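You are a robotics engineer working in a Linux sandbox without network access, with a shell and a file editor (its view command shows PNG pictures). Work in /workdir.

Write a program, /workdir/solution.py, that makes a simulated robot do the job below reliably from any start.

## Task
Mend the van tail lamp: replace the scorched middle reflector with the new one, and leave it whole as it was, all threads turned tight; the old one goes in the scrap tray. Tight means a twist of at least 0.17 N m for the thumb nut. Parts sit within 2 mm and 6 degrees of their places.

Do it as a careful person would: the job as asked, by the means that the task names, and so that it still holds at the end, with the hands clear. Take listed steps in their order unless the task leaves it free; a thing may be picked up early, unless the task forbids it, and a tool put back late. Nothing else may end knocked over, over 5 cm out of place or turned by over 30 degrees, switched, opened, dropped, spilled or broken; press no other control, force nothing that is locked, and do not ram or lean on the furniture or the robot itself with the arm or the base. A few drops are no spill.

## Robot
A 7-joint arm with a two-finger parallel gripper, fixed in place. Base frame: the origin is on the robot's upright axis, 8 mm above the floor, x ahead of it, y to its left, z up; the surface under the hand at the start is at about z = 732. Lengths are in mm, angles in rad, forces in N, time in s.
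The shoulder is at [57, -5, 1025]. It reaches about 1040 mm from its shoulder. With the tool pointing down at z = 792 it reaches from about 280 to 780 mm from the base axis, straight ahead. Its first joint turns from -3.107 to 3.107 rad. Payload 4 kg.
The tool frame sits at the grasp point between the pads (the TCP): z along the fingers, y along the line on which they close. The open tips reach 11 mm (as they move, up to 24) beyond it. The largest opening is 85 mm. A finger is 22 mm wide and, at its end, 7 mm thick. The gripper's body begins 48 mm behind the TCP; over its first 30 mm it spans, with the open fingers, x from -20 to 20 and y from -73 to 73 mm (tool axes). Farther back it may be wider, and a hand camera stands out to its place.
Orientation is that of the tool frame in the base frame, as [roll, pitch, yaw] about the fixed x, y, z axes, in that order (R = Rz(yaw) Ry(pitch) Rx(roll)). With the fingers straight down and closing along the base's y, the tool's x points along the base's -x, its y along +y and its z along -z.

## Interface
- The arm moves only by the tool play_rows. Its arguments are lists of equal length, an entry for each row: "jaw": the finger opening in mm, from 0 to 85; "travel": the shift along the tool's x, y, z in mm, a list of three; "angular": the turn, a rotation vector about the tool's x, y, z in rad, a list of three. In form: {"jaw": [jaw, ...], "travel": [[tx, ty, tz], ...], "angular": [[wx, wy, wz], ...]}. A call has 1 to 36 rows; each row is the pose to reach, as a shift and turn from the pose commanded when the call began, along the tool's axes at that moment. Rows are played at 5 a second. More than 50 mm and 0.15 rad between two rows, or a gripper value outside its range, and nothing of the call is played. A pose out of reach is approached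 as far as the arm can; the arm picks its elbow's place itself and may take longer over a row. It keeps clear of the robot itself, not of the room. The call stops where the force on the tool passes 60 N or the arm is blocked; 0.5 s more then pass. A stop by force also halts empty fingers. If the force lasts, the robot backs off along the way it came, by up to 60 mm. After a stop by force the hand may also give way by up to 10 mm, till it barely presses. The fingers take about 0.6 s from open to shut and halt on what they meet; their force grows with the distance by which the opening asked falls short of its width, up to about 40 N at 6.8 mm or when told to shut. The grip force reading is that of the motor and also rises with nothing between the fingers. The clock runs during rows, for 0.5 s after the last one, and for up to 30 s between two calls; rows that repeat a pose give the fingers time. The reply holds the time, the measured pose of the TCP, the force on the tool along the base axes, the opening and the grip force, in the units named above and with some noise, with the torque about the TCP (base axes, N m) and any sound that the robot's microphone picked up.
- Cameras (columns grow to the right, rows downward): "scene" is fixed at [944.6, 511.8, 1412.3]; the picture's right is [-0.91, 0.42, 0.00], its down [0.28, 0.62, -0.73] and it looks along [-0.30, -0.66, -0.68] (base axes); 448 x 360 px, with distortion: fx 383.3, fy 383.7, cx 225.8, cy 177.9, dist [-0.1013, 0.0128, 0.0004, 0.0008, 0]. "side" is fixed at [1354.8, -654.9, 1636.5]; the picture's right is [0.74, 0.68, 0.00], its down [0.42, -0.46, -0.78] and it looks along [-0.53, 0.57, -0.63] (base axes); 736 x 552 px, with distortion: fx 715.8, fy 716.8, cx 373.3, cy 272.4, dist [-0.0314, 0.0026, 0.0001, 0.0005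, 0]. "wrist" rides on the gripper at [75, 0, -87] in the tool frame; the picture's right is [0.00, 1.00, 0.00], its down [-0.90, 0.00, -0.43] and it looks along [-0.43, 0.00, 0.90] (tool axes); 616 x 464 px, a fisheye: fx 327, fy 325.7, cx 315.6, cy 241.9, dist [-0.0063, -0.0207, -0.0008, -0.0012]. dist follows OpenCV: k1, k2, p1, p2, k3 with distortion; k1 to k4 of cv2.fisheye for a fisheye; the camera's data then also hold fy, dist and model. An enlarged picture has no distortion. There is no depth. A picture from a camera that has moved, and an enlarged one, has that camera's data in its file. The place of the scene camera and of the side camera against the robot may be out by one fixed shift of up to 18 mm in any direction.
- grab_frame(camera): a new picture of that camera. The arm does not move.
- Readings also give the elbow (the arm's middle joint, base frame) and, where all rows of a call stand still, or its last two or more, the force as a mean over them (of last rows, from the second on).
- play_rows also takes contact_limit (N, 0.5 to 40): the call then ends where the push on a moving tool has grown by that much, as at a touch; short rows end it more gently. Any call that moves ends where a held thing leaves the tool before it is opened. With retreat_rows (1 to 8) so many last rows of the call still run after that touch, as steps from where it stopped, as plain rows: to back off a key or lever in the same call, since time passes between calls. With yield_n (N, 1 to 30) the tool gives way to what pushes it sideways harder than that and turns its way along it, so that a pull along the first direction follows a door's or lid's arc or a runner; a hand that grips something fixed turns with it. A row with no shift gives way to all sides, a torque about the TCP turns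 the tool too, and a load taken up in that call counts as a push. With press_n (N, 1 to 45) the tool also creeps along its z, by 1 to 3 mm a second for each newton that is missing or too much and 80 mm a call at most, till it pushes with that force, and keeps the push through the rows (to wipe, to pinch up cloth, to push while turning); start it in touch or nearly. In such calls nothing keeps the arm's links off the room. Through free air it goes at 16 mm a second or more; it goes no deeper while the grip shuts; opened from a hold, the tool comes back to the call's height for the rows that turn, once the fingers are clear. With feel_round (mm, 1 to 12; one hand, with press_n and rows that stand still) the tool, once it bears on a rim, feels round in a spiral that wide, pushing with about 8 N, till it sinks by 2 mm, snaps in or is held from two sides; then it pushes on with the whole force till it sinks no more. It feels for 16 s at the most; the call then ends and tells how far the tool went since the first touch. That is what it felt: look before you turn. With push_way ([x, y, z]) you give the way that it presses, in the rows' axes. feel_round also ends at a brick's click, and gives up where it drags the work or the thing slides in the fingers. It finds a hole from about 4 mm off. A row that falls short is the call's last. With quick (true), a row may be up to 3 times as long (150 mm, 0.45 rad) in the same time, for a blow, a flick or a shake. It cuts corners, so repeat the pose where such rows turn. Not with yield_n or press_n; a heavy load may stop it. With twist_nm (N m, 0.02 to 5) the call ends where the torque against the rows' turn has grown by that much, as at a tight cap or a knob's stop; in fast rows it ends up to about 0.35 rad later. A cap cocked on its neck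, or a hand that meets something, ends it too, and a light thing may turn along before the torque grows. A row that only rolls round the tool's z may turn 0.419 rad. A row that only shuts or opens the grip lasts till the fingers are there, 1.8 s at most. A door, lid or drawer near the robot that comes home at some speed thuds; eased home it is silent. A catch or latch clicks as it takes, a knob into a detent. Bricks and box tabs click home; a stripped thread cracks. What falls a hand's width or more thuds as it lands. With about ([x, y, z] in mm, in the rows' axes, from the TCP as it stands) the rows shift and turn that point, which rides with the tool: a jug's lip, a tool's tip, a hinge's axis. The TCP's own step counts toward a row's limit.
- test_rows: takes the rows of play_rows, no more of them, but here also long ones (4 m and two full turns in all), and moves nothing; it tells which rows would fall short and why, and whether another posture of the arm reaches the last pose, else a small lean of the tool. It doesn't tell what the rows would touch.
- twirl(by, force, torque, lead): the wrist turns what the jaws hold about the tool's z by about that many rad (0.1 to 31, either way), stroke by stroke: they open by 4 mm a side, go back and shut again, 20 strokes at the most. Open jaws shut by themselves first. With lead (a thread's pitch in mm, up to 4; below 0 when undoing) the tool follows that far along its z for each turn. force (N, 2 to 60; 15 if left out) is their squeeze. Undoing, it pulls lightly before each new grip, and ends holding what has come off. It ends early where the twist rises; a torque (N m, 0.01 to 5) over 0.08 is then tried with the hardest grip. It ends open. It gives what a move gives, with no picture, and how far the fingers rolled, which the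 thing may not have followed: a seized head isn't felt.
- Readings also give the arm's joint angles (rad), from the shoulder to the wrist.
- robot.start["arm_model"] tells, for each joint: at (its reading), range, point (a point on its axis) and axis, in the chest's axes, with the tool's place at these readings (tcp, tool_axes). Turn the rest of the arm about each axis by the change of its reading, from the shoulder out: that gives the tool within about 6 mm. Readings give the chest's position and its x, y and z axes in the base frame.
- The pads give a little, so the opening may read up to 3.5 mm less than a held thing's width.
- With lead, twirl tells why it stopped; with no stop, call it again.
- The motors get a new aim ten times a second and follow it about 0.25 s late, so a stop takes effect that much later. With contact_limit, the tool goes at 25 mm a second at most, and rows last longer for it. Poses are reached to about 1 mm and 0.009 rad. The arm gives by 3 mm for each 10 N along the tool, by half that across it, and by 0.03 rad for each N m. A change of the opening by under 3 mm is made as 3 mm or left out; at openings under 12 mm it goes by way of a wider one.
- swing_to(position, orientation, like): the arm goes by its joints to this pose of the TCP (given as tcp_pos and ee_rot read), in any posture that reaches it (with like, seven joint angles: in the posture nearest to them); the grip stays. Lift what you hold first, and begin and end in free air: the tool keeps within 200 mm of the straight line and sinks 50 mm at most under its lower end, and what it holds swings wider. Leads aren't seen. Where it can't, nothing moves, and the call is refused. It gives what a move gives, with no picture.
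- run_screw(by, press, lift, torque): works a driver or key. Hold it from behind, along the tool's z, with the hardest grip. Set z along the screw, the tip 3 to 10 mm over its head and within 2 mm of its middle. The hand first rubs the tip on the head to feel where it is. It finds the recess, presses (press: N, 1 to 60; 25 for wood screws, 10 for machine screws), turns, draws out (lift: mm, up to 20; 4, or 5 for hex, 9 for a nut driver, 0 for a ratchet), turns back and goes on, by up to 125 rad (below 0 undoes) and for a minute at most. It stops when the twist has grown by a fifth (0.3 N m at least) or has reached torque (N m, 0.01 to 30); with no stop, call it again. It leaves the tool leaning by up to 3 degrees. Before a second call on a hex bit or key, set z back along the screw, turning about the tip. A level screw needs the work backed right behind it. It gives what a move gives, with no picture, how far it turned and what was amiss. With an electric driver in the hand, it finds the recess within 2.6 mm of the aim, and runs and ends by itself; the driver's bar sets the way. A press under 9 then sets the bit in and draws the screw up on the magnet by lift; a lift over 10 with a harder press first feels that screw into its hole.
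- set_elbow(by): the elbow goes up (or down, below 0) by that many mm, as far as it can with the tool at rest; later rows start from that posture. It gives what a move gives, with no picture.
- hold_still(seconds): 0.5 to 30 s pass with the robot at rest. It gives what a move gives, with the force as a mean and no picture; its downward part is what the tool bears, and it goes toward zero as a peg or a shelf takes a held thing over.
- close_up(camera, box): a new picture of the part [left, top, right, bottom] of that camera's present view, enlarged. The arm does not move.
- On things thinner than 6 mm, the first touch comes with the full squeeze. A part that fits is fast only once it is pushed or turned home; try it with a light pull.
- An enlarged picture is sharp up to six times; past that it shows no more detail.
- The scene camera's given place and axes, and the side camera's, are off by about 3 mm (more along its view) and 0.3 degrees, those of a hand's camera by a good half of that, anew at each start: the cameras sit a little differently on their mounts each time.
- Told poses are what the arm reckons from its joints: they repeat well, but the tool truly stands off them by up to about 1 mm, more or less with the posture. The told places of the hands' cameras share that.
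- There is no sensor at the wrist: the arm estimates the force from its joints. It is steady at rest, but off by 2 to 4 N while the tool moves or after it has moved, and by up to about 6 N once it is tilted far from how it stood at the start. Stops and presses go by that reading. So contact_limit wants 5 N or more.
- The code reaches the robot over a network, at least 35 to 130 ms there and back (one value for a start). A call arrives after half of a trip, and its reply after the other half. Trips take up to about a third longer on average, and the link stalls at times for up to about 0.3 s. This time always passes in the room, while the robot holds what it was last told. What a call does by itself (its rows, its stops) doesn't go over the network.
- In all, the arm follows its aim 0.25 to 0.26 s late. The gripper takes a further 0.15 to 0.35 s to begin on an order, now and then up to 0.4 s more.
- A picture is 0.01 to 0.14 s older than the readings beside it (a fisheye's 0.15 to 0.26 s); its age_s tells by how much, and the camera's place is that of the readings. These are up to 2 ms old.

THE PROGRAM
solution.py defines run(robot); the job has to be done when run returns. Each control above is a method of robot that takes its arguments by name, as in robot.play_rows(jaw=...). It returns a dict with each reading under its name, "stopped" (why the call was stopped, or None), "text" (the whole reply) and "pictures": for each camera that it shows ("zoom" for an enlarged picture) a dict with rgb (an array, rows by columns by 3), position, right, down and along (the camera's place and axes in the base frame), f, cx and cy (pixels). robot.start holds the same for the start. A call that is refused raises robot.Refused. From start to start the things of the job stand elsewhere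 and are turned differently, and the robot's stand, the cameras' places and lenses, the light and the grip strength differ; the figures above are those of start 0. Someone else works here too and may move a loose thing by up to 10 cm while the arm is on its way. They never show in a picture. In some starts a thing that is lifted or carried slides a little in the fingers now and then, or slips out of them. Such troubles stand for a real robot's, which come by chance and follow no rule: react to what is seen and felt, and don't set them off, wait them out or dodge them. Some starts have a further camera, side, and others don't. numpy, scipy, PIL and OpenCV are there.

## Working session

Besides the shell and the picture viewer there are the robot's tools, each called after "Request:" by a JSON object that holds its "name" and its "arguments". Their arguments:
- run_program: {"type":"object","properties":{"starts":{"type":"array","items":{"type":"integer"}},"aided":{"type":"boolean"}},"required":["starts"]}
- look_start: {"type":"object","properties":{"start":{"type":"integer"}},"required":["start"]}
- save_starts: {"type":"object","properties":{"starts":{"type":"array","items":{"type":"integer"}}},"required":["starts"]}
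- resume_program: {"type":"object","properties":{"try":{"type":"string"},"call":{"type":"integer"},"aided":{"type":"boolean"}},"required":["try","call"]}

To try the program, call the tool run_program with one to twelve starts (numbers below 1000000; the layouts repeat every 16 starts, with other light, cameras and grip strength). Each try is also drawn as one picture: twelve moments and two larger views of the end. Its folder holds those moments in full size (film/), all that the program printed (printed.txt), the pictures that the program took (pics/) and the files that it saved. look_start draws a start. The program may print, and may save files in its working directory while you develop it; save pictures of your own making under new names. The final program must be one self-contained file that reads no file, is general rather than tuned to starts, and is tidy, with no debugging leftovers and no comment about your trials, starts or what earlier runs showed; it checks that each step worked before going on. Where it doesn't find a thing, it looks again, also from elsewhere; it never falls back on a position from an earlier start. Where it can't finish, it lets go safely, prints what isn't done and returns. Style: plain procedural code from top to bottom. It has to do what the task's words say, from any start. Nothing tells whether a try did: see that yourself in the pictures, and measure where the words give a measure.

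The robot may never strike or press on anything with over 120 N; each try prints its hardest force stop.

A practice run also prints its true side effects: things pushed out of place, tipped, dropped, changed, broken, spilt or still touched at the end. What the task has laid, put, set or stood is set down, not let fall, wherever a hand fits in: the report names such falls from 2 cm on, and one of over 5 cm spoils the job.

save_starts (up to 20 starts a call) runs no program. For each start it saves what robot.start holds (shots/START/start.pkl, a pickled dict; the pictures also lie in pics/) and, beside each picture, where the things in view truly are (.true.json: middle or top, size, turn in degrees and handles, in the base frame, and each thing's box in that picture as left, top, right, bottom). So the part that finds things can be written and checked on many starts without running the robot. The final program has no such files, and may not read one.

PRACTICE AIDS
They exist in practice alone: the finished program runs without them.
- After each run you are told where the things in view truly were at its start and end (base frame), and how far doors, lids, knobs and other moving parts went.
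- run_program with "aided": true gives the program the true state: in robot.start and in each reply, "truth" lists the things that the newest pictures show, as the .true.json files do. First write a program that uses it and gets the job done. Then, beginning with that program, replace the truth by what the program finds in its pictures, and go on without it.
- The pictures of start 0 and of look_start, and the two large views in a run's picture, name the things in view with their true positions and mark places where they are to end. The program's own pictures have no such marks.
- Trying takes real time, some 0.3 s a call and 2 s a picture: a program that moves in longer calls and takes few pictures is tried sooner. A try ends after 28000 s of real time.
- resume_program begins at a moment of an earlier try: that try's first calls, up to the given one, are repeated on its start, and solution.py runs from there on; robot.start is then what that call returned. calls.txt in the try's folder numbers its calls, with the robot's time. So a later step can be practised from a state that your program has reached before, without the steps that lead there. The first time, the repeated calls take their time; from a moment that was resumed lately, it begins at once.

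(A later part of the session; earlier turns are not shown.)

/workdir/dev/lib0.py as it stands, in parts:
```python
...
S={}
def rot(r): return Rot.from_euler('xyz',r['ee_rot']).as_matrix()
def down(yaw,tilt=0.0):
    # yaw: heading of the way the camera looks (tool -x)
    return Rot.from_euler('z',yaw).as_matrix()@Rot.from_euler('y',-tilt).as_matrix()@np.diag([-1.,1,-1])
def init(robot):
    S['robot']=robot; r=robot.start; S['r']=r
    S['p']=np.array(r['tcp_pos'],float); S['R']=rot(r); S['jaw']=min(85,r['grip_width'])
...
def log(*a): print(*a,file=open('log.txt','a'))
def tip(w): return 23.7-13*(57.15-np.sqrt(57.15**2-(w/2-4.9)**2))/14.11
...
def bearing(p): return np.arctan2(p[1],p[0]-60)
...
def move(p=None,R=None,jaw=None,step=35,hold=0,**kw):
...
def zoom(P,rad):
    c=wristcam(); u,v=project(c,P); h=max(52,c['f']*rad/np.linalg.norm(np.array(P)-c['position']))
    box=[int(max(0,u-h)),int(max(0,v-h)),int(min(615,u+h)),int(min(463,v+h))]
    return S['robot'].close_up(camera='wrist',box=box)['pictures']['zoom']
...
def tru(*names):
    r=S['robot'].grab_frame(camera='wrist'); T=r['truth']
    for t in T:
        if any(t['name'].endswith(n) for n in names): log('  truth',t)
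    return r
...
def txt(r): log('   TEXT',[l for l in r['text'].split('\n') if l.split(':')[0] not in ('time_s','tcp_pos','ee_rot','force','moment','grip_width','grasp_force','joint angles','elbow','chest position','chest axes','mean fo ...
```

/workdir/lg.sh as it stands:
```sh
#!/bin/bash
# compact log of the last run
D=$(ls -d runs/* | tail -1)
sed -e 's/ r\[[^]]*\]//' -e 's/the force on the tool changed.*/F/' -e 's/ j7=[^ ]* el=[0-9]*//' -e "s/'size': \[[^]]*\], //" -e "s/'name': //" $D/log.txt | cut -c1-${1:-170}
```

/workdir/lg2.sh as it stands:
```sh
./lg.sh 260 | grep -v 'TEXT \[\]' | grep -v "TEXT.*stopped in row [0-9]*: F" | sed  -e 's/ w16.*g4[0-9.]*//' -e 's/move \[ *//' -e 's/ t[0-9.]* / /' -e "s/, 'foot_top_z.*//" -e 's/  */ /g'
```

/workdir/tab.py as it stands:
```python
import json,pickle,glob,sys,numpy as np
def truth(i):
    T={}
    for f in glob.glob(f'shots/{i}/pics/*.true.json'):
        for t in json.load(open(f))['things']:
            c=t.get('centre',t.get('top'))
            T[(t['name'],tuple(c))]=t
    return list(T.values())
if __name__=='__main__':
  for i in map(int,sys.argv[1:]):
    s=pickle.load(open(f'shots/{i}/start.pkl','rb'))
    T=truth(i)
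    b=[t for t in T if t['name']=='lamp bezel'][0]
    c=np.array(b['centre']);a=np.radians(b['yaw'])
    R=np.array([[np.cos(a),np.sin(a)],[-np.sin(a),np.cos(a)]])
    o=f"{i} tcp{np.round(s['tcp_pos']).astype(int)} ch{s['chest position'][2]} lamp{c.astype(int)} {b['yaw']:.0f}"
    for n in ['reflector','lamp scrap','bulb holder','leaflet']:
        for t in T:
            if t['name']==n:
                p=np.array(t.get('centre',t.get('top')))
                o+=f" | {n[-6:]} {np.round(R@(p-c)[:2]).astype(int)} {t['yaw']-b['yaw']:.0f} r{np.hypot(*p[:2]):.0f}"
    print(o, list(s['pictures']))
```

```bash
cd /workdir; ./lg2.sh
```

```text
671. -136. 848.5] p[670.8,-136.5,847.6] F[0.5,-0.3,0.4] M[0.07,0.18,-0.05] w29.4 g0.0 
671. -136. 815.6] p[670.0,-136.8,814.5] F[-0.9,0.1,1.1] M[0.03,0.0,0.01] w29.4 g0.0 
671. -136. 815.6] p[670.3,-135.9,814.7] F[0.3,2.7,1.9] M[0.03,0.05,-0.04] 
[-0.302, 0.974, -0.182, 1.066, 0.166, 1.117, -0.093]
672.2 -136. 823.6] p[670.5,-135.9,814.7] F[-1.8,2.2,-13.6] M[0.05,-0.03,-0.03] 
roll 0.3 p[670.6,-136.2,814.9] F[-0.5,0.9,-13.6] M[-0.06,-0.03,-0.05] 
 truth {'bulb', 'centre': [671.0, -136.0, 789.0], 'yaw': -77.0, 'tilt': 0
roll -0.6 p[671.1,-136.0,815.5] F[-1.3,0.4,-11.5] M[0.17,0.01,-0.02] 
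 truth {'bulb', 'centre': [671.0, -136.0, 789.0], 'yaw': -102.0, 'tilt': 0
roll 0.6 p[671.1,-136.1,816.3] F[-1.0,1.5,-13.6] M[-0.09,0.16,-0.08] 
 truth {'bulb', 'centre': [671.0, -136.0, 789.0], 'yaw': -77.0, 'tilt': 0
roll 0.6 p[671.1,-136.3,816.8] F[-1.8,3.3,-14.1] M[-0.05,0.08,-0.2] 
 truth {'bulb', 'centre': [671.0, -136.0, 789.0], 'yaw': -51.0, 'tilt': 0
roll 0.6 p[671.2,-136.1,817.6] F[-3.1,2.9,-10.9] M[0.17,0.02,-0.12] 
 truth {'bulb', 'centre': [671.0, -136.0, 789.0], 'yaw': -28.0, 'tilt': 0
roll 0.6 p[671.3,-137.1,818.0] F[-1.4,1.7,-13.1] M[0.13,0.03,-0.02] 
 truth {'bulb', 'centre': [671.0, -136.0, 789.0], 'yaw': -3.0, 'tilt': 0
roll -3 p[674.5,-136.2,829.2] F[-0.3,0.4,1.7] M[-0.02,-0.04,-0.08] w0.0 g37.1 stopped in row 7: the held thing left the tool; the commanded pose is now the measured one
 TEXT ['stopped in row 7: the held thing left the tool; the commanded pose is now the measured one'] []
 truth {'bulb', 'centre': [671.0, -136.0, 789.0], 'yaw': -63.0, 'tilt': 0
```

```bash
cd /workdir; cat > dev/e1.py <<'E'
def run(robot):
    init(robot)
    T=748.5; c=np.array([671,-136,0.]); h=bearing(c)+np.pi; D=down(h); X=D[:,0]
    move(c+[0,0,T+100],D,jaw=30)
    def pry():
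        move(c-4*X+[0,0,T+48+tip(17)],D,step=10,jaw=21)
        txt(move(c-4*X+[0,0,T+36+tip(17)],step=1,contact_limit=5))
        move(jaw=0,hold=2); zoom(c+[0,0,T+45],25)
        z0=S['r']['tcp_pos'][2]; f=np.array([-11,0,tip(17)]); piv=S['p']+D@f
        for a in np.arange(0,0.21,0.02):
            R=down(h,-a); r=move(piv-R@f+0.7*X+[0,0,5],R,hold=1);txt(r)
            up=(np.array(r['tcp_pos'])+rot(r)@f-piv); log('  a',a,np.round(up,2))
            if up[2]>3: break
        tru('bulb','middle reflector')
        move(jaw=30);move(c+[0,0,T+44+tip(17)],D); tru('bulb')
    pry()
    move(jaw=0,hold=2); txt(move(S['p']+[0,0,6],step=2,hold=1)); tru('bulb')
    txt(move(c+[0,0,T+35+tip(17)],step=2,contact_limit=6))
    move(jaw=30);move(c+[0,0,T+65+tip(17)]);tru('bulb');move(jaw=0,hold=2)
    txt(move(c+[0,0,T+50+tip(17)],step=1,contact_limit=6))
    p=S['p'].copy()
    for k in range(14):
        r=move(S['p']-0.3*X-[0,0,2],step=2,hold=1);txt(r)
        if r['force'][2]>42: break
    move(p+[0,0,5]);tru('bulb')
    move(jaw=30);move(c+[0,0,T+44+tip(17)],D);move(jaw=0,hold=2); txt(move(S['p']+[0,0,6],step=2,hold=1)); tru('bulb')
E
cat dev/lib0.py dev/e1.py > solution.py
```

```text
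(no output)
```

Request:
{"name": "resume_program", "arguments": {"try": "006_start14", "call": 115, "aided": true}}

```text
start 14: the program ran to its end; ended at 331 s after 43 calls; force stops 0; side effects: van bulb1 is still touched; picture: runs/015_start14/film.png
truly, at the start (base frame, mm): reflector middle [544.0, -253.0, 759.0], turned -9.0 degrees; amber bulb hood middle [671.0, -136.0, 795.0], turned -91.0 degrees; lamp lens middle [672.0, -76.0, 797.0], turned -91.0 degrees; lamp lens middle [671.0, -136.0, 797.0], turned -91.0 degrees; lamp lens middle [670.0, -196.0, 797.0], turned -91.0 degrees; lamp bezel middle [671.0, -136.0, 788.0], turned -91.0 degrees; thumb nut middle [672.0, -14.0, 800.0], turned -91.0 degrees; thumb nut middle [670.0, -258.0, 800.0], turned -91.0 degrees; scorched middle reflector middle [671.0, -136.0, 781.0], turned -91.0 degrees; lamp scrap top [724.0, 133.0, 752.0], turned -91.0 degrees
truly, at the end (base frame, mm): reflector middle [544.0, -253.0, 759.0], turned -9.0 degrees; amber bulb hood middle [570.0, -50.0, 762.0], turned -91.0 degrees; lamp lens middle [672.0, -76.0, 797.0], turned -91.0 degrees; lamp lens middle [570.0, -130.0, 765.0], turned -91.0 degrees; lamp lens middle [670.0, -196.0, 797.0], turned -91.0 degrees; lamp bezel middle [480.0, -101.0, 753.0], turned -91.0 degrees; bulb middle [671.0, -136.0, 789.0], turned -95.0 degrees; thumb nut middle [581.0, 30.0, 755.0], turned 128.0 degrees; thumb nut middle [581.0, 80.0, 755.0], turned 149.0 degrees; scorched middle reflector middle [671.0, -136.0, 781.0], turned -91.0 degrees; lamp scrap top [724.0, 133.0, 752.0], turned -91.0 degrees; bulb holder middle [728.0, -387.0, 756.0], turned -91.0 degrees; scrap tray middle [724.0, 133.0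, 763.0], turned -91.0 degrees; leaflet middle [970.0, -116.0, 881.0], turned -78.0 degrees
```

```bash
cd /workdir; ./lg2.sh
```

```text
671. -136. 848.5] p[670.6,-136.4,848.8] F[0.5,0.4,-0.5] M[-0.03,0.23,-0.11] w29.4 g0.0 
667.1 -135.1 820.1] p[666.9,-135.6,820.2] F[-0.2,0.1,2.9] M[-0.04,-0.02,0.02] w20.8 g0.0 
667.1 -135.1 808.1] p[666.6,-135.5,814.0] F[0.5,-0.1,3.1] M[0.08,0.21,0.03] w20.8 g0.0 stopped in row 10: F
667.1 -135.1 814. ] p[666.7,-135.1,814.2] F[1.6,1.7,3.9] M[0.09,0.21,-0.01] 
667.8 -135.3 819. ] p[666.8,-135.1,814.2] F[2.7,1.6,-2.6] M[0.12,0.08,-0.01] 
 a 0.0 [-0.41 0.06 0.26]
667.3 -135.2 819.2] p[666.5,-135.0,814.1] F[4.0,1.3,-2.0] M[0.31,0.43,0.02] 
 a 0.02 [-0.4 0.04 0. ]
666.8 -135.1 819.4] p[665.9,-135.3,818.9] F[0.6,2.2,2.4] M[0.2,0.33,-0.15] 
 TEXT ['heard: pop'] ['heard']
 a 0.04 [-0.31 -0.25 4.51]
 truth {'bulb', 'centre': [671.0, -137.0, 794.0], 'yaw': -91.0, 'tilt': 1
 truth {'scorched middle reflector', 'centre': [671.0, -136.0, 781.0], 'yaw': -91.0, 'tilt': 0
666.8 -135.1 819.4] p[666.1,-135.8,818.9] F[0.4,-1.2,2.1] M[0.33,0.26,-0.1] w30.4 g0.1 
671. -136. 816.1] p[670.5,-136.1,815.8] F[-0.7,0.1,2.2] M[-0.01,-0.06,-0.03] w30.4 g0.1 
 truth {'bulb', 'centre': [671.0, -136.0, 790.0], 'yaw': -95.0, 'tilt': 0
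671. -136. 816.1] p[670.0,-136.6,815.7] F[-0.2,0.8,1.3] M[0.17,-0.06,-0.04] 
671. -136. 822.1] p[670.2,-136.9,821.3] F[-0.7,0.6,-0.9] M[0.01,-0.04,-0.16] 
 truth {'bulb', 'centre': [671.0, -137.0, 796.0], 'yaw': -95.0, 'tilt': 3
671. -136. 807.1] p[670.1,-136.5,815.3] F[0.0,1.2,2.6] M[-0.11,0.13,0.06] stopped in row 5: F
671. -136. 815.3] p[670.0,-136.5,815.3] F[0.1,1.0,1.7] M[-0.11,0.1,0.06] w29.4 g0.1 
671. -136. 837.1] p[670.4,-136.9,836.9] F[0.3,0.4,2.1] M[-0.06,0.16,0.01] w29.4 g0.1 
 truth {'bulb', 'centre': [671.0, -137.0, 790.0], 'yaw': -95.0, 'tilt': 0
671. -136. 837.1] p[670.5,-136.9,837.3] F[0.4,0.9,1.8] M[-0.14,0.19,-0.04] w0.0 g37.3 
671. -136. 822.1] p[670.7,-136.8,829.1] F[0.0,0.9,2.5] M[-0.12,0.05,0.1] w0.0 g36.2 stopped in row 14: F
670.7 -135.9 827.1] p[670.8,-136.7,829.0] F[-0.6,1.0,5.1] M[-0.11,0.08,0.11] w0.0 g36.2 
670.4 -135.9 825.1] p[670.5,-136.6,828.9] F[0.8,1.6,7.1] M[-0.1,0.08,0.03] w0.0 g35.9 
670.1 -135.8 823.1] p[670.5,-136.7,828.8] F[-0.1,2.0,9.8] M[-0.06,0.09,0.03] w0.0 g35.7 
669.8 -135.7 821.1] p[670.8,-136.7,828.8] F[-1.0,2.4,12.7] M[-0.06,0.15,0.03] w0.0 g36.1 
669.5 -135.7 819.1] p[670.7,-136.6,828.8] F[-1.2,1.9,15.5] M[-0.02,0.13,0.03] w0.0 g35.8 
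669.2 -135.6 817.1] p[671.0,-136.6,828.7] F[-2.0,2.2,18.0] M[-0.04,0.17,0.03] w0.0 g36.1 
669. -135.5 815.1] p[671.0,-136.5,828.6] F[-2.1,1.7,20.7] M[0.0,0.14,0.02] w0.0 g36.4 
668.7 -135.5 813.1] p[671.3,-136.2,828.4] F[-2.5,2.1,23.5] M[-0.03,0.19,0.02] w0.0 g36.6 
668.4 -135.4 811.1] p[671.5,-136.1,828.3] F[-3.3,2.0,24.5] M[-0.01,0.2,0.02] w0.0 g35.7 
668.1 -135.3 809.1] p[671.4,-136.3,828.2] F[-2.3,2.5,27.2] M[-0.02,0.17,0.02] w0.0 g36.0 
667.8 -135.3 807.1] p[671.0,-136.3,827.6] F[-3.9,3.1,29.2] M[0.04,0.29,0.03] w0.0 g36.5 
 TEXT ['heard: snap'] ['heard']
667.5 -135.2 805.1] p[671.0,-136.3,827.6] F[-4.1,3.0,32.7] M[0.06,0.33,0.02] w0.0 g35.9 
667.2 -135.2 803.1] p[671.1,-136.3,827.6] F[-5.3,3.3,35.6] M[0.05,0.35,0.02] w0.0 g35.7 
666.9 -135.1 801.1] p[671.1,-136.3,827.6] F[-4.9,2.9,37.7] M[0.07,0.36,0.01] w0.0 g36.3 
671. -136. 834.1] p[670.3,-136.8,833.8] F[0.1,0.6,-0.1] M[-0.06,-0.02,-0.27] w0.0 g37.0 
 truth {'bulb', 'centre': [671.0, -136.0, 789.0], 'yaw': -95.0, 'tilt': 0
671. -136. 834.1] p[670.3,-136.7,833.8] F[0.0,0.4,0.2] M[-0.04,-0.05,-0.27] w30.1 g0.1 
671. -136. 816.1] p[671.0,-136.9,815.9] F[-0.5,0.4,2.4] M[-0.08,-0.11,-0.09] w30.1 g0.1 
671. -136. 816.1] p[670.8,-135.9,816.0] F[1.1,1.9,1.7] M[0.07,-0.08,-0.1] 
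671. -136. 822.1] p[670.8,-135.9,816.0] F[4.6,1.2,-7.1] M[0.06,-0.21,-0.1] 
 truth {'bulb', 'centre': [671.0, -136.0, 789.0], 'yaw': -95.0, 'tilt': 0
```

```bash
cd /workdir; mkdir -p src
cat > src/a_head.py <<'E'
"""Mend the van tail lamp: exchange the scorched middle reflector.

Lengths are in mm, angles in rad, forces in N. The place of a part is the
middle of its underside. A heading is the way in which the hand's camera looks.
"""
import cv2
import numpy as np
from scipy import ndimage
from scipy.optimize import least_squares
from scipy.spatial.transform import Rotation

UP = np.array([0.0, 0.0, 1.0])

# The robot.
SHOULDER = np.array([60.0, 0.0, 1025.0])
HAND_LENGTH = 310.0
WRIST_REACH = 716.0
USUAL_BENCH = 740.0

arm = {}
world = {}


class Trouble(Exception):
    """A step that can't be finished."""


class Lost(Exception):
    """The part is not, or no longer, properly in the fingers."""


# ---------------------------------------------------------------- geometry

def wrap(angle):
    return (angle + np.pi) % (2 * np.pi) - np.pi


def way(angle):
    return np.array([np.cos(angle), np.sin(angle), 0.0])


def angle_of(vector):
    return np.arctan2(vector[1], vector[0])


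def flat(vector):
    return np.asarray(vector, float) * [1, 1, 0]


def length(vector):
    return np.linalg.norm(vector, axis=-1)


def turn(vector):
    return Rotation.from_rotvec(vector).as_matrix()


def turn_vector(matrix):
    return Rotation.from_matrix(matrix).as_rotvec()


def turn_between(first, second):
    axis = np.cross(first, second)
    return axis / (length(axis) + 1e-12) * np.arctan2(length(axis), first @ second)


def bearing(point):
    return angle_of(point - SHOULDER)


def over(point, height):
    """The point at this height over the bench."""
    return flat(point) + UP * (world["bench"] + height)


def tool_axes(heading, lean=(0, 0, 0)):
    return turn(lean) @ turn(UP * heading) @ np.diag([-1.0, 1.0, -1.0])


def heading_and_lean(axes):
    lean = turn_between(-UP, axes[:, 2])
    return angle_of(-turn(-lean) @ axes[:, 0]), lean


def pitched(heading, pitch):
    """Tool axes, tipped about the closing line towards the camera's side."""
    return tool_axes(heading) @ turn([0, pitch, 0])


def easy_heading(point):
    """The heading that leaves the last joint in the middle of its range."""
    return bearing(point) + np.pi


def tip_reach(opening):
    """How far the finger tips stand beyond the TCP."""
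    return 23.7 - 0.92 * (57.15 - np.sqrt(57.15 ** 2 - (opening / 2 - 4.9) ** 2))


def in_reach(tcp, axes, spare=0.0):
    return length(tcp - HAND_LENGTH * axes[:, 2] - SHOULDER) < WRIST_REACH - spare


# ----------------------------------------------------------------- cameras

def camera_axes(camera):
    return np.column_stack([camera["right"], camera["down"], camera["along"]])


def project(camera, points):
    local = (np.asarray(points) - camera["position"]) @ camera_axes(camera)
    x, y, z = local[..., 0], local[..., 1], local[..., 2]
    k = camera.get("dist")
    if camera.get("model") == "fisheye":
        radius = np.hypot(x, y) + 1e-9
        angle = np.minimum(np.arctan2(radius, z), 1.35)
        scale = angle * np.polyval([k[3], k[2], k[1], k[0], 1], angle ** 2) / radius
    else:
        scale = 1 / np.maximum(z, 1e-3)
        if k is not None:
            square = np.minimum((x * x + y * y) * scale ** 2, 1.5)
            scale = scale * np.polyval([k[4], k[1], k[0], 1], square)
    return np.stack([camera["cx"] + camera["f"] * x * scale,
                     camera["cy"] + camera.get("fy", camera["f"]) * y * scale], -1)


def sample(image, pixels):
    """The image's values at these pixels, zero outside it."""
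    grid = np.asarray(pixels, np.float32).reshape(-1, pixels.shape[-2], 2)
    values = cv2.remap(image, grid, None, cv2.INTER_LINEAR)
    return values.reshape(pixels.shape[:-1] + image.shape[2:])


def level_grid(middle, half, step):
    ticks = np.arange(-half, half + step / 2, step)
    x, y = np.meshgrid(ticks, ticks, indexing="ij")
    return middle + np.stack([x, y, 0 * x], -1)


def colours_at(picture, points):
    return sample(picture["rgb"].astype(np.float32), project(picture, points))


def is_red(rgb):
    return rgb[..., 0] > 2.0 * np.maximum(rgb[..., 1], rgb[..., 2]) + 10


def is_green(rgb):
    return (rgb[..., 1] > 1.25 * rgb[..., 0] + 3) & (rgb[..., 1] > 0.95 * rgb[..., 2])


def blobs(mask, least, most):
    """Masks of the connected patches with so many cells."""
    labels, count = ndimage.label(mask)
    sizes = np.bincount(labels.ravel())
    return [labels == n for n in range(1, count + 1) if least <= sizes[n] <= most]


def spot_lamp(picture):
    """Middle and angle of two red lenses that stand on a green plate, or None."""
    grid = level_grid(np.array([300.0, 0.0, world["bench"] + 55]), 900, 3)
    lenses = [grid[blob].mean(0) for blob in blobs(is_red(colours_at(picture, grid)), 70, 520)]
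    best, best_score = None, 0.3
    for n, first in enumerate(lenses):
        for second in lenses[:n]:
            if abs(length(first - second) - 120) > 22:
                continue
            middle, angle = (first + second) / 2, angle_of(first - second)
            plate = [over(middle + u * way(angle) + v * way(angle + np.pi / 2), 5)
                     for u in (-135, -115, -95, 95, 115, 135) for v in (-40, 40)]
            score = is_green(colours_at(picture, np.array(plate))).mean()
            if score > best_score:
                best, best_score = (middle, angle), score
    return best
E
cat > dev/t1.py <<'E'
import sys,pickle; sys.path.insert(0,'.')
exec(open('src/a_head.py').read())
from tab import truth
world['bench']=740
for i in map(int,sys.argv[1:]):
    s=pickle.load(open(f'shots/{i}/start.pkl','rb'))
    b=[t for t in truth(i) if t['name']=='lamp bezel'][0]
    o=f'{i} '
    for c,p in s['pictures'].items():
        r=spot_lamp(p)
        o+=f" {c} "+('None' if r is None else f"{np.round((r[0]-b['centre'])[:2])} {np.degrees(wrap(2*(r[1]-np.radians(b['yaw'])))/2):.0f}")
    print(o,np.round(s['joint angles'],1) if i<16 else b['centre'])
E
python3 dev/t1.py $(seq 0 15)
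```

```text
0  scene [ 6. 13.] 1 wrist [-15.   1.] 0 side [-2.  0.] 0 [-0.5  0.4 -1.   1.5  0.4  1.5  2.6]
1  scene [ 3. 16.] -0 wrist None side [5. 2.] -0 [-0.9  0.3  0.   1.6 -0.   1.2 -2.2]
2  scene [-6. -4.] -0 wrist None side [-6. -9.] 0 [ 0.8  0.3 -0.1  1.5  0.   1.4  2.3]
3  scene [ 1. -9.] 0 wrist None side [ 4. -0.] -0 [-0.4  0.6 -1.   1.4  0.5  1.4  2.6]
4  scene [-4. 20.] 1 wrist None side [-8. -4.] 1 [ 0.8  0.3  0.   1.6 -0.   1.2  2.3]
5  scene [-5.  4.] -0 wrist [-3.  3.] -2 side [ -9. -11.] 1 [-0.4  0.5  0.5  1.2 -0.2  1.5 -2.3]
6  scene [ -4. -15.] 1 wrist None side [ -8. -10.] 0 [-0.2  0.2  0.5  1.4 -0.1  1.5 -2.4]
7  scene [-14.   6.] -1 wrist None side [ -6. -14.] -0 [-1.   0.4  0.   1.5 -0.   1.3 -2.1]
8  scene [-6.  2.] -0 wrist [4. 1.] -0 side [-7. 15.] -0 [ 2.1 -0.8  1.4  1.7  0.8  1.7  2.4]
9  scene [-0.  9.] 1 wrist None side [-4.  7.] 0 [ 0.   0.5  0.7  1.4 -0.3  1.4 -2.5]
10  scene [4. 5.] -0 wrist [-1.  2.] 2 side [-7. 18.] -0 [-0.7  0.4 -1.4  1.5  0.4  1.5  2.5]
11  scene [23. 25.] -0 wrist [7. 0.] -1 side [  0. -12.] -0 [-1.5  0.3  0.   1.6 -0.   1.3 -1.6]
12  scene [-12.  -7.] -0 wrist [-8.  1.] -2 side [-10. -16.] -1 [-0.1  0.5  0.7  1.3 -0.3  1.5 -2.4]
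13  scene [-12.  21.] -0 wrist None side [-1. -9.] 0 [-0.4  0.5  0.4  1.3 -0.2  1.4 -2.4]
14  scene [11.  4.] 0 wrist [ 1. -3.] 1 side [10. -0.] 0 [ 0.2  0.4  0.7  1.4 -0.2  1.4 -2.6]
15  scene [ 0. 11.] 0 wrist [-1. 14.] 0 side [ 4. 15.] 0 [-0.   0.2  0.6  1.5 -0.1  1.4 -2.5]
```

Request:
{"name": "save_starts", "arguments": {"starts": [16,17,33,50,67,1001,1002,1003,2014,2015,30005,40006]}}

```text
shots/16: start.pkl, pics/000_scene.true.json, pics/000_wrist.true.json, pics/000_side.true.json
shots/17: start.pkl, pics/000_scene.true.json, pics/000_wrist.true.json, pics/000_side.true.json
shots/33: start.pkl, pics/000_scene.true.json, pics/000_wrist.true.json, pics/000_side.true.json
shots/50: start.pkl, pics/000_scene.true.json, pics/000_wrist.true.json, pics/000_side.true.json
shots/67: start.pkl, pics/000_scene.true.json, pics/000_wrist.true.json, pics/000_side.true.json
shots/1001: start.pkl, pics/000_scene.true.json, pics/000_wrist.true.json, pics/000_side.true.json
shots/1002: start.pkl, pics/000_scene.true.json, pics/000_wrist.true.json, pics/000_side.true.json
shots/1003: start.pkl, pics/000_scene.true.json, pics/000_wrist.true.json, pics/000_side.true.json
shots/2014: start.pkl, pics/000_scene.true.json, pics/000_wrist.true.json, pics/000_side.true.json
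shots/2015: start.pkl, pics/000_scene.true.json, pics/000_wrist.true.json, pics/000_side.true.json
shots/30005: start.pkl, pics/000_scene.true.json, pics/000_wrist.true.json, pics/000_side.true.json
shots/40006: start.pkl, pics/000_scene.true.json, pics/000_wrist.true.json, pics/000_side.true.json
```

```bash
cd /workdir; python3 dev/t1.py 16 17 33 50 67 1001 1002 1003 2014 2015 30005 40006; python3 tab.py 16 17 33 2014
```

```text
16  scene [-3. -3.] 0 wrist None side [ 5. -6.] 1 [714.0, 32.0, 776.0]
17  scene [-15.  -1.] -0 wrist [-4. -0.] -0 side [-13.  17.] -0 [706.0, -36.0, 784.0]
33  scene [ 4. 15.] -1 wrist None side [-14.  -1.] 0 [706.0, -36.0, 789.0]
50  scene [ 1. -1.] 0 wrist None side [-14.  22.] 0 [724.0, -27.0, 788.0]
67  scene [ -4. -23.] -0 wrist None side [-1. -9.] -1 [708.0, -65.0, 780.0]
1001  scene [  7. -10.] -0 wrist [2. 0.] -0 side [-5.  2.] 0 [573.0, 405.0, 789.0]
1002  scene [-15.  -4.] -1 wrist None side [-9.  5.] -0 [747.0, -59.0, 782.0]
1003  scene [-2. -8.] 0 wrist [ 1. -3.] -1 side [ 5. 13.] -0 [429.0, -499.0, 785.0]
2014  scene [ 8. -6.] 0 wrist None side [-2. 25.] 0 [671.0, -136.0, 789.0]
2015  scene [-5.  8.] 1 wrist [ 2. 12.] 0 side [-5. 10.] 0 [353.0, -561.0, 774.0]
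30005  scene [-4. 11.] -0 wrist None side [-2.  6.] 0 [730.0, 60.0, 774.0]
40006  scene [6. 5.] 1 wrist [-1. -3.] 1 side [ 2. 12.] 0 [711.0, 104.0, 781.0]
16 tcp[ 357  290 1046] ch1024.7 lamp[714  32 776] 93 | lector [  71 -184] -32 r901 |  scrap [-270   47] 0 r722 | holder [250  62] 0 r697 | eaflet [-24 304] 7 r412 ['scene', 'wrist', 'side']
17 tcp[ 463 -101 1035] ch1024.8 lamp[706 -36 784] 88 | lector [180 -33] 90 r759 |  scrap [-270   51] 0 r714 | eaflet [  3 303] -12 r404 ['scene', 'wrist', 'side']
33 tcp[ 403 -222 1109] ch1024.7 lamp[706 -36 789] 88 | lector [180 -33] 90 r759 |  scrap [-270   51] 0 r714 | eaflet [  3 303] -12 r404 ['scene', 'wrist', 'side']
2014 tcp[ 373 -269 1036] ch1024.8 lamp[ 671 -136  789] -91 | lector [ 119 -125] 82 r600 |  scrap [-270   48] 0 r736 ['scene', 'wrist', 'side']
```

Request:
{"name": "save_starts", "arguments": {"starts": [100,101,102,103,104,105,106,107,108,109,110,111,112,113,114,115,121,122,125,137]}}

```text
shots/100: start.pkl, pics/000_scene.true.json, pics/000_wrist.true.json, pics/000_side.true.json
shots/101: start.pkl, pics/000_scene.true.json, pics/000_wrist.true.json, pics/000_side.true.json
shots/102: start.pkl, pics/000_scene.true.json, pics/000_wrist.true.json, pics/000_side.true.json
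shots/103: start.pkl, pics/000_scene.true.json, pics/000_wrist.true.json, pics/000_side.true.json
shots/104: start.pkl, pics/000_scene.true.json, pics/000_wrist.true.json, pics/000_side.true.json
shots/105: start.pkl, pics/000_scene.true.json, pics/000_wrist.true.json, pics/000_side.true.json
shots/106: start.pkl, pics/000_scene.true.json, pics/000_wrist.true.json, pics/000_side.true.json
shots/107: start.pkl, pics/000_scene.true.json, pics/000_wrist.true.json, pics/000_side.true.json
shots/108: start.pkl, pics/000_scene.true.json, pics/000_wrist.true.json, pics/000_side.true.json
shots/109: start.pkl, pics/000_scene.true.json, pics/000_wrist.true.json, pics/000_side.true.json
shots/110: start.pkl, pics/000_scene.true.json, pics/000_wrist.true.json, pics/000_side.true.json
shots/111: start.pkl, pics/000_scene.true.json, pics/000_wrist.true.json, pics/000_side.true.json
shots/112: start.pkl, pics/000_scene.true.json, pics/000_wrist.true.json, pics/000_side.true.json
shots/113: start.pkl, pics/000_scene.true.json, pics/000_wrist.true.json, pics/000_side.true.json
shots/114: start.pkl, pics/000_scene.true.json, pics/000_wrist.true.json, pics/000_side.true.json
shots/115: start.pkl, pics/000_scene.true.json, pics/000_wrist.true.json, pics/000_side.true.json
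shots/121: start.pkl, pics/000_scene.true.json, pics/000_wrist.true.json, pics/000_side.true.json
shots/122: start.pkl, pics/000_scene.true.json, pics/000_wrist.true.json, pics/000_side.true.json
shots/125: start.pkl, pics/000_scene.true.json, pics/000_wrist.true.json, pics/000_side.true.json
shots/137: start.pkl, pics/000_scene.true.json, pics/000_wrist.true.json, pics/000_side.true.json
```

```bash
cd /workdir; python3 tab.py $(seq 100 115) 121 122 125 137 1001 | sed -e 's/ch102[0-9.]*//' -e 's/ |  scrap \[[^]]*\] 0/ scrap/' -e "s/\['scene', 'wrist', 'side'\]/S/" -e 's/  */ /g'; python3 dev/t1.py $(seq 100 115) 121 122 125 137 | grep -c "scene None"
```

```text
100 tcp[ 522 -150 1015] lamp[742 -39 774] 84 | lector [ 30 -131] 1 r875 scrap r732 | eaflet [-27 314] -5 r428 S
101 tcp[ 524 -144 1017] lamp[730 60 777] 95 | lector [ 91 -138] -230 r875 scrap r736 | eaflet [ -9 291] 0 r442 S
102 tcp[ 526 139 1081] lamp[711 104 782] 95 | lector [226 -31] -206 r795 scrap r707 | holder [249 62] 0 r717 | eaflet [-27 310] 10 r408 S
103 tcp[ 282 -388 1080] lamp[ 708 -155 787] 85 | lector [ 241 -151] -168 r882 scrap r759 S
104 tcp[ 407 -214 1084] lamp[714 -11 789] 91 | lector [ 28 -169] -23 r882 scrap r725 | eaflet [ 1 320] -14 r394 S
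105 tcp[ 352 256 1094] lamp[573 405 786] -49 | lector [ -14 -101] -14 r600 scrap r774 S
106 tcp[ 542 27 1024] lamp[747 -59 787] 90 | lector [ 127 -106] 32 r856 scrap r769 | holder [250 58] 0 r715 | eaflet [ 90 236] 8 r512 S
107 tcp[ 211 -371 1012] lamp[ 429 -499 774] -129 | lector [ 93 -92] 123 r594 scrap r716 S
108 tcp[ 361 285 1102] lamp[751 101 779] 95 | lector [205 -67] 20 r858 scrap r744 | eaflet [-110 344] -7 r420 S
109 tcp[ 355 291 1063] lamp[741 -57 783] 92 | lector [ 55 -148] -195 r887 scrap r774 | eaflet [ 16 251] 10 r493 S
110 tcp[ 460 0 1070] lamp[ 671 -136 772] -91 | lector [ 119 -125] 82 r600 scrap r736 S
111 tcp[ 76 -430 1034] lamp[ 353 -561 781] -138 | lector [ 208 -208] 277 r549 scrap r718 S
112 tcp[ 447 108 1110] lamp[714 32 781] 93 | lector [ 71 -184] -32 r901 scrap r722 | holder [250 62] 0 r697 | eaflet [-24 304] 7 r412 S
113 tcp[ 456 56 1103] lamp[706 -36 775] 88 | lector [180 -33] 90 r759 scrap r714 | holder [250 60] 0 r690 | eaflet [ 3 303] -12 r404 S
114 tcp[ 305 -306 1038] lamp[724 -27 782] 96 | lector [238 -59] 73 r788 scrap r763 | eaflet [-16 332] -4 r404 S
115 tcp[ 311 -282 997] lamp[708 -65 770] 85 | lector [239 -26] -257 r774 scrap r714 | eaflet [102 265] 16 r457 S
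121 tcp[ 365 280 1021] lamp[698 -79 776] 86 | lector [ -14 -100] -14 r803 scrap r717 | holder [250 60] 0 r679 | eaflet [ 15 243] 6 r459 S
122 tcp[ 356 -248 1098] lamp[747 -59 789] 90 | lector [ 127 -106] 32 r856 scrap r769 | eaflet [ 90 236] 8 r512 S
125 tcp[ 287 -342 1030] lamp[741 -57 778] 92 | lector [ 55 -148] -195 r887 scrap r774 | eaflet [ 16 251] 10 r493 S
137 tcp[ 314 336 1087] lamp[573 405 789] -49 | lector [ -14 -101] -14 r600 scrap r774 S
1001 tcp[ 532 32 1034] lamp[573 405 789] -49 | lector [ -14 -101] -14 r600 scrap r774 | holder [250 59] 0 r823 S
0
```

```bash
cd /workdir; cat > src/b_motion.py <<'E'


# ------------------------------------------------------------------ motion

def measured():
    reply = arm["reply"]
    return np.array(reply["tcp_pos"]), Rotation.from_euler("xyz", reply["ee_rot"]).as_matrix()


def opening():
    return arm["reply"]["grip_width"]


def force():
    return np.array(arm["reply"].get("mean force", arm["reply"]["force"]))


def wrist_angle():
    return arm["reply"]["joint angles"][6]


def heard(sound):
    return sound in str(arm["reply"].get("heard", ""))


def play(poses, jaws=None, **options):
    """Go through the poses, keep track of the commanded one, return why it stopped."""
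    jaws = jaws or [arm["jaw"]] * len(poses)
    arm["jaw"] = jaws[-1]
    for first in range(0, len(poses), 36):
        rows, start, axes = poses[first:first + 36], arm["tcp"], arm["axes"]
        arm["reply"] = arm["robot"].play_rows(
            jaw=[float(jaw) for jaw in jaws[first:first + 36]],
            travel=[((tcp - start) @ axes).tolist() for tcp, _ in rows],
            angular=[turn_vector(axes.T @ frame).tolist() for _, frame in rows], **options)
        stopped = arm["reply"]["stopped"]
        tcp, frame = measured()
        arm["tcp"], arm["axes"] = rows[-1]
        if stopped and "row's line" in stopped:
            line = rows[-1][0] - start
            share = (tcp - start) @ line / (line @ line + 1e-9)
            arm["tcp"] = start + share * line
            arm["axes"] = rows[int(np.clip(share, 0, 1) * (len(rows) - 1))][1]
        elif stopped:
            arm["tcp"], arm["axes"] = tcp, frame
        if stopped and "left the tool" in stopped:
            raise Lost("it slipped out of the fingers")
        if stopped:
            return stopped
    return None


def line_to(tcp, axes, step):
    """Poses on the straight way there, turning the way that the last joint allows."""
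    heading, lean = heading_and_lean(arm["axes"])
    new_heading, new_lean = heading_and_lean(axes)
    swing = wrap(new_heading - heading)
    if abs(swing) > 0.3:
        joint = wrist_angle() - wrap(bearing(tcp) - bearing(arm["tcp"]))
        swing += 2 * np.pi * np.round(-(joint + swing) / (2 * np.pi))
    count = np.ceil(max(length(tcp - arm["tcp"]) / step,
                        (abs(swing) + length(new_lean - lean)) / 0.145, 1))
    return [(arm["tcp"] + share * (tcp - arm["tcp"]),
             tool_axes(heading + share * swing, lean + share * (new_lean - lean)))
            for share in np.arange(1, count + 1) / count]


def push(tcp, axes=None, step=2.0, rest=0, **options):
    """A straight move that may meet resistance."""
    poses = line_to(tcp, arm["axes"] if axes is None else axes, step)
    return play(poses + poses[-1:] * rest, **options)


def move(tcp, axes=None, jaw=None, step=32.0, rest=0):
    """A straight move through free air."""
    if jaw is not None:
        arm["jaw"] = jaw
    stopped = push(tcp, axes, step, rest)
    place, frame = measured()
    miss = turn_vector(frame @ arm["axes"].T)
    if stopped or length(place - tcp) > 12 or length(miss) > 0.08:
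        raise Trouble("the arm didn't get where it was sent: %s" % (stopped or "out of reach"))
    if length(place - tcp) > 1.6:
        arm["tcp"] = (place + tcp) / 2
    if length(miss) > 0.012:
        arm["axes"] = turn(miss / 2) @ arm["axes"]


def settle(tcp, axes, ahead=25.0, within=0.3, within_turn=0.012):
    """Correct the pose by its readings, till a point ahead of the TCP is in place."""
    for _ in range(4):
        place, frame = measured()
        shift = tcp + ahead * axes[:, 2] - place - ahead * frame[:, 2]
        twist = turn_vector(axes @ frame.T)
        if length(flat(shift)) < within and abs(shift[2]) < 0.8 and length(twist) < within_turn:
            return
        if length(twist) < within_turn:
            push(arm["tcp"] + 0.8 * shift, step=5)
        else:
            push(arm["tcp"] + 0.8 * (tcp - place), turn(0.8 * twist) @ arm["axes"], step=5)


def set_jaw(jaw, rows=1):
    play([(arm["tcp"], arm["axes"])] * rows, [jaw] * rows)


def touch(depth, step=2.0, limit=6.0):
    """Go down by so much at most; tell whether something was met."""
    return bool(push(arm["tcp"] - depth * UP, step=step, contact_limit=limit))


def roll_poses(angle, rise=0.0, step=0.3):
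    count = np.ceil(abs(angle) / step)
    return [(arm["tcp"] + share * rise * UP, arm["axes"] @ turn(-share * angle * UP))
            for share in np.arange(1, count + 1) / count]


def elbow_up(tcp):
    """Take the posture with the elbow above the hand and the last joint centred."""
    axes = tool_axes(easy_heading(tcp))
    arm["reply"] = arm["robot"].swing_to(
        position=tcp.tolist(), orientation=Rotation.from_matrix(axes).as_euler("xyz").tolist(),
        like=[float(bearing(tcp)), 0.6, 0.0, 1.2, 0.0, 1.3, 0.0])
    arm["tcp"], arm["axes"] = tcp, axes
    if arm["reply"]["stopped"] or length(measured()[0] - tcp) > 5:
        arm["tcp"], arm["axes"] = measured()
        raise Trouble("the arm didn't reach its working posture")


def take_over(robot):
    arm.clear()
    arm.update(robot=robot, reply=robot.start, jaw=min(robot.start["grip_width"], 85.0))
    arm["tcp"], arm["axes"] = measured()
    camera = robot.grab_frame(camera="wrist")["pictures"]["wrist"]
    arm["lens"] = {key: camera[key] for key in camera if key != "rgb"}
    arm["picture_size"] = np.array(camera["rgb"].shape[1::-1])
    arm["mount"] = ((camera["position"] - arm["tcp"]) @ arm["axes"],
                    arm["axes"].T @ camera_axes(camera))
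    arm["mount_error"] = np.zeros(6)


def placed(camera, position, axes):
    return dict(camera, position=position, right=axes[:, 0], down=axes[:, 1], along=axes[:, 2])


def corrected(camera, error):
    """The camera, shifted and turned along its own axes by the error of its mount."""
    axes = camera_axes(camera)
    return placed(camera, camera["position"] + axes @ error[:3], axes @ turn(error[3:]))


def wide_picture():
    camera = arm["robot"].grab_frame(camera="wrist")["pictures"]["wrist"]
    return corrected(camera, arm["mount_error"])


def close_picture(point, radius):
    """An enlarged picture of the surroundings of a point, from the hand's camera."""
    tcp, axes = measured()
    camera = placed(arm["lens"], tcp + axes @ arm["mount"][0], axes @ arm["mount"][1])
    half = np.clip(camera["f"] * radius / length(point - camera["position"]), 52, 200)
    middle = np.clip(project(camera, point), half, arm["picture_size"] - 1 - half)
    box = [int(value) for value in np.r_[middle - half, middle + half]]
    camera = arm["robot"].close_up(camera="wrist", box=box)["pictures"]["zoom"]
    return corrected(camera, arm["mount_error"])
E
cat > dev/e2.py <<'E'

import pickle
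def run(robot):
    take_over(robot); world['bench']=USUAL_BENCH
    out={'wide':[],'nut':[],'misc':[],'truth':{}}
    def T(r):
        for t in r['truth']: out['truth'][(t['name'],tuple(t.get('centre',t.get('top'))))]=t
    T(robot.start)
    c,a=spot_lamp(robot.start['pictures']['scene'])
    move(over(arm['tcp'],385))
    elbow_up(over(SHOULDER+520*way(bearing(c)),385))
    print(arm['reply']['joint angles'],arm['reply']['time_s'])
    b=bearing(c); r=min(length(flat(c-SHOULDER))-50,630)
    for db,pitch in ((-0.42,0),(0,0),(0.42,0),(0.3,0.55),(-0.3,0.55)):
        p=over(SHOULDER+(r+150*pitch)*way(b+db),290-100*pitch)
        move(p,pitched(easy_heading(p),pitch),rest=1); out['wide'].append(wide_picture())
    T(robot.grab_frame(camera='wrist'))
    tt=list(out['truth'].values())
    world['bench']=[t for t in tt if t['name']=='lamp bezel'][0]['centre'][2]-39.5
    for n in [np.array(t['centre']) for t in tt if t['name']=='thumb nut']:
        for dh,h in ((-1.57,105),(0,150),(1.57,105)):
            move(over(n,h),tool_axes(easy_heading(n)+dh),rest=1); out['nut'].append((n,close_picture(n,20),measured()))
    move(over(n,100),tool_axes(easy_heading(n)),jaw=0); move(over(n,88)); touch(12,1); out['touch']=measured()
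    move(over(n,150),jaw=85)
    for t in tt:
        if t['name'] in('reflector','bulb holder'):
            n=np.array(t['centre']); 
            for pitch in np.arange(0,0.8,0.03):
                R=pitched(easy_heading(n),pitch); p=n-85*R[:,2]
                if in_reach(n-20*R[:,2],R): break
            move(over(c,160));move(p+60*UP,R);move(p,rest=1); out['misc'].append((t['name'],close_picture(n,60 if 'hold' in t['name'] else 35)))
            print([ (q['name'],q['centre']) for q in robot.grab_frame(camera='wrist')['truth'] if q['name']==t['name']],n)
            move(p+60*UP)
    pickle.dump(out,open('data.pkl','wb'))
E
cat src/a_head.py src/b_motion.py dev/e2.py > solution.py
```

```text
(no output)
```

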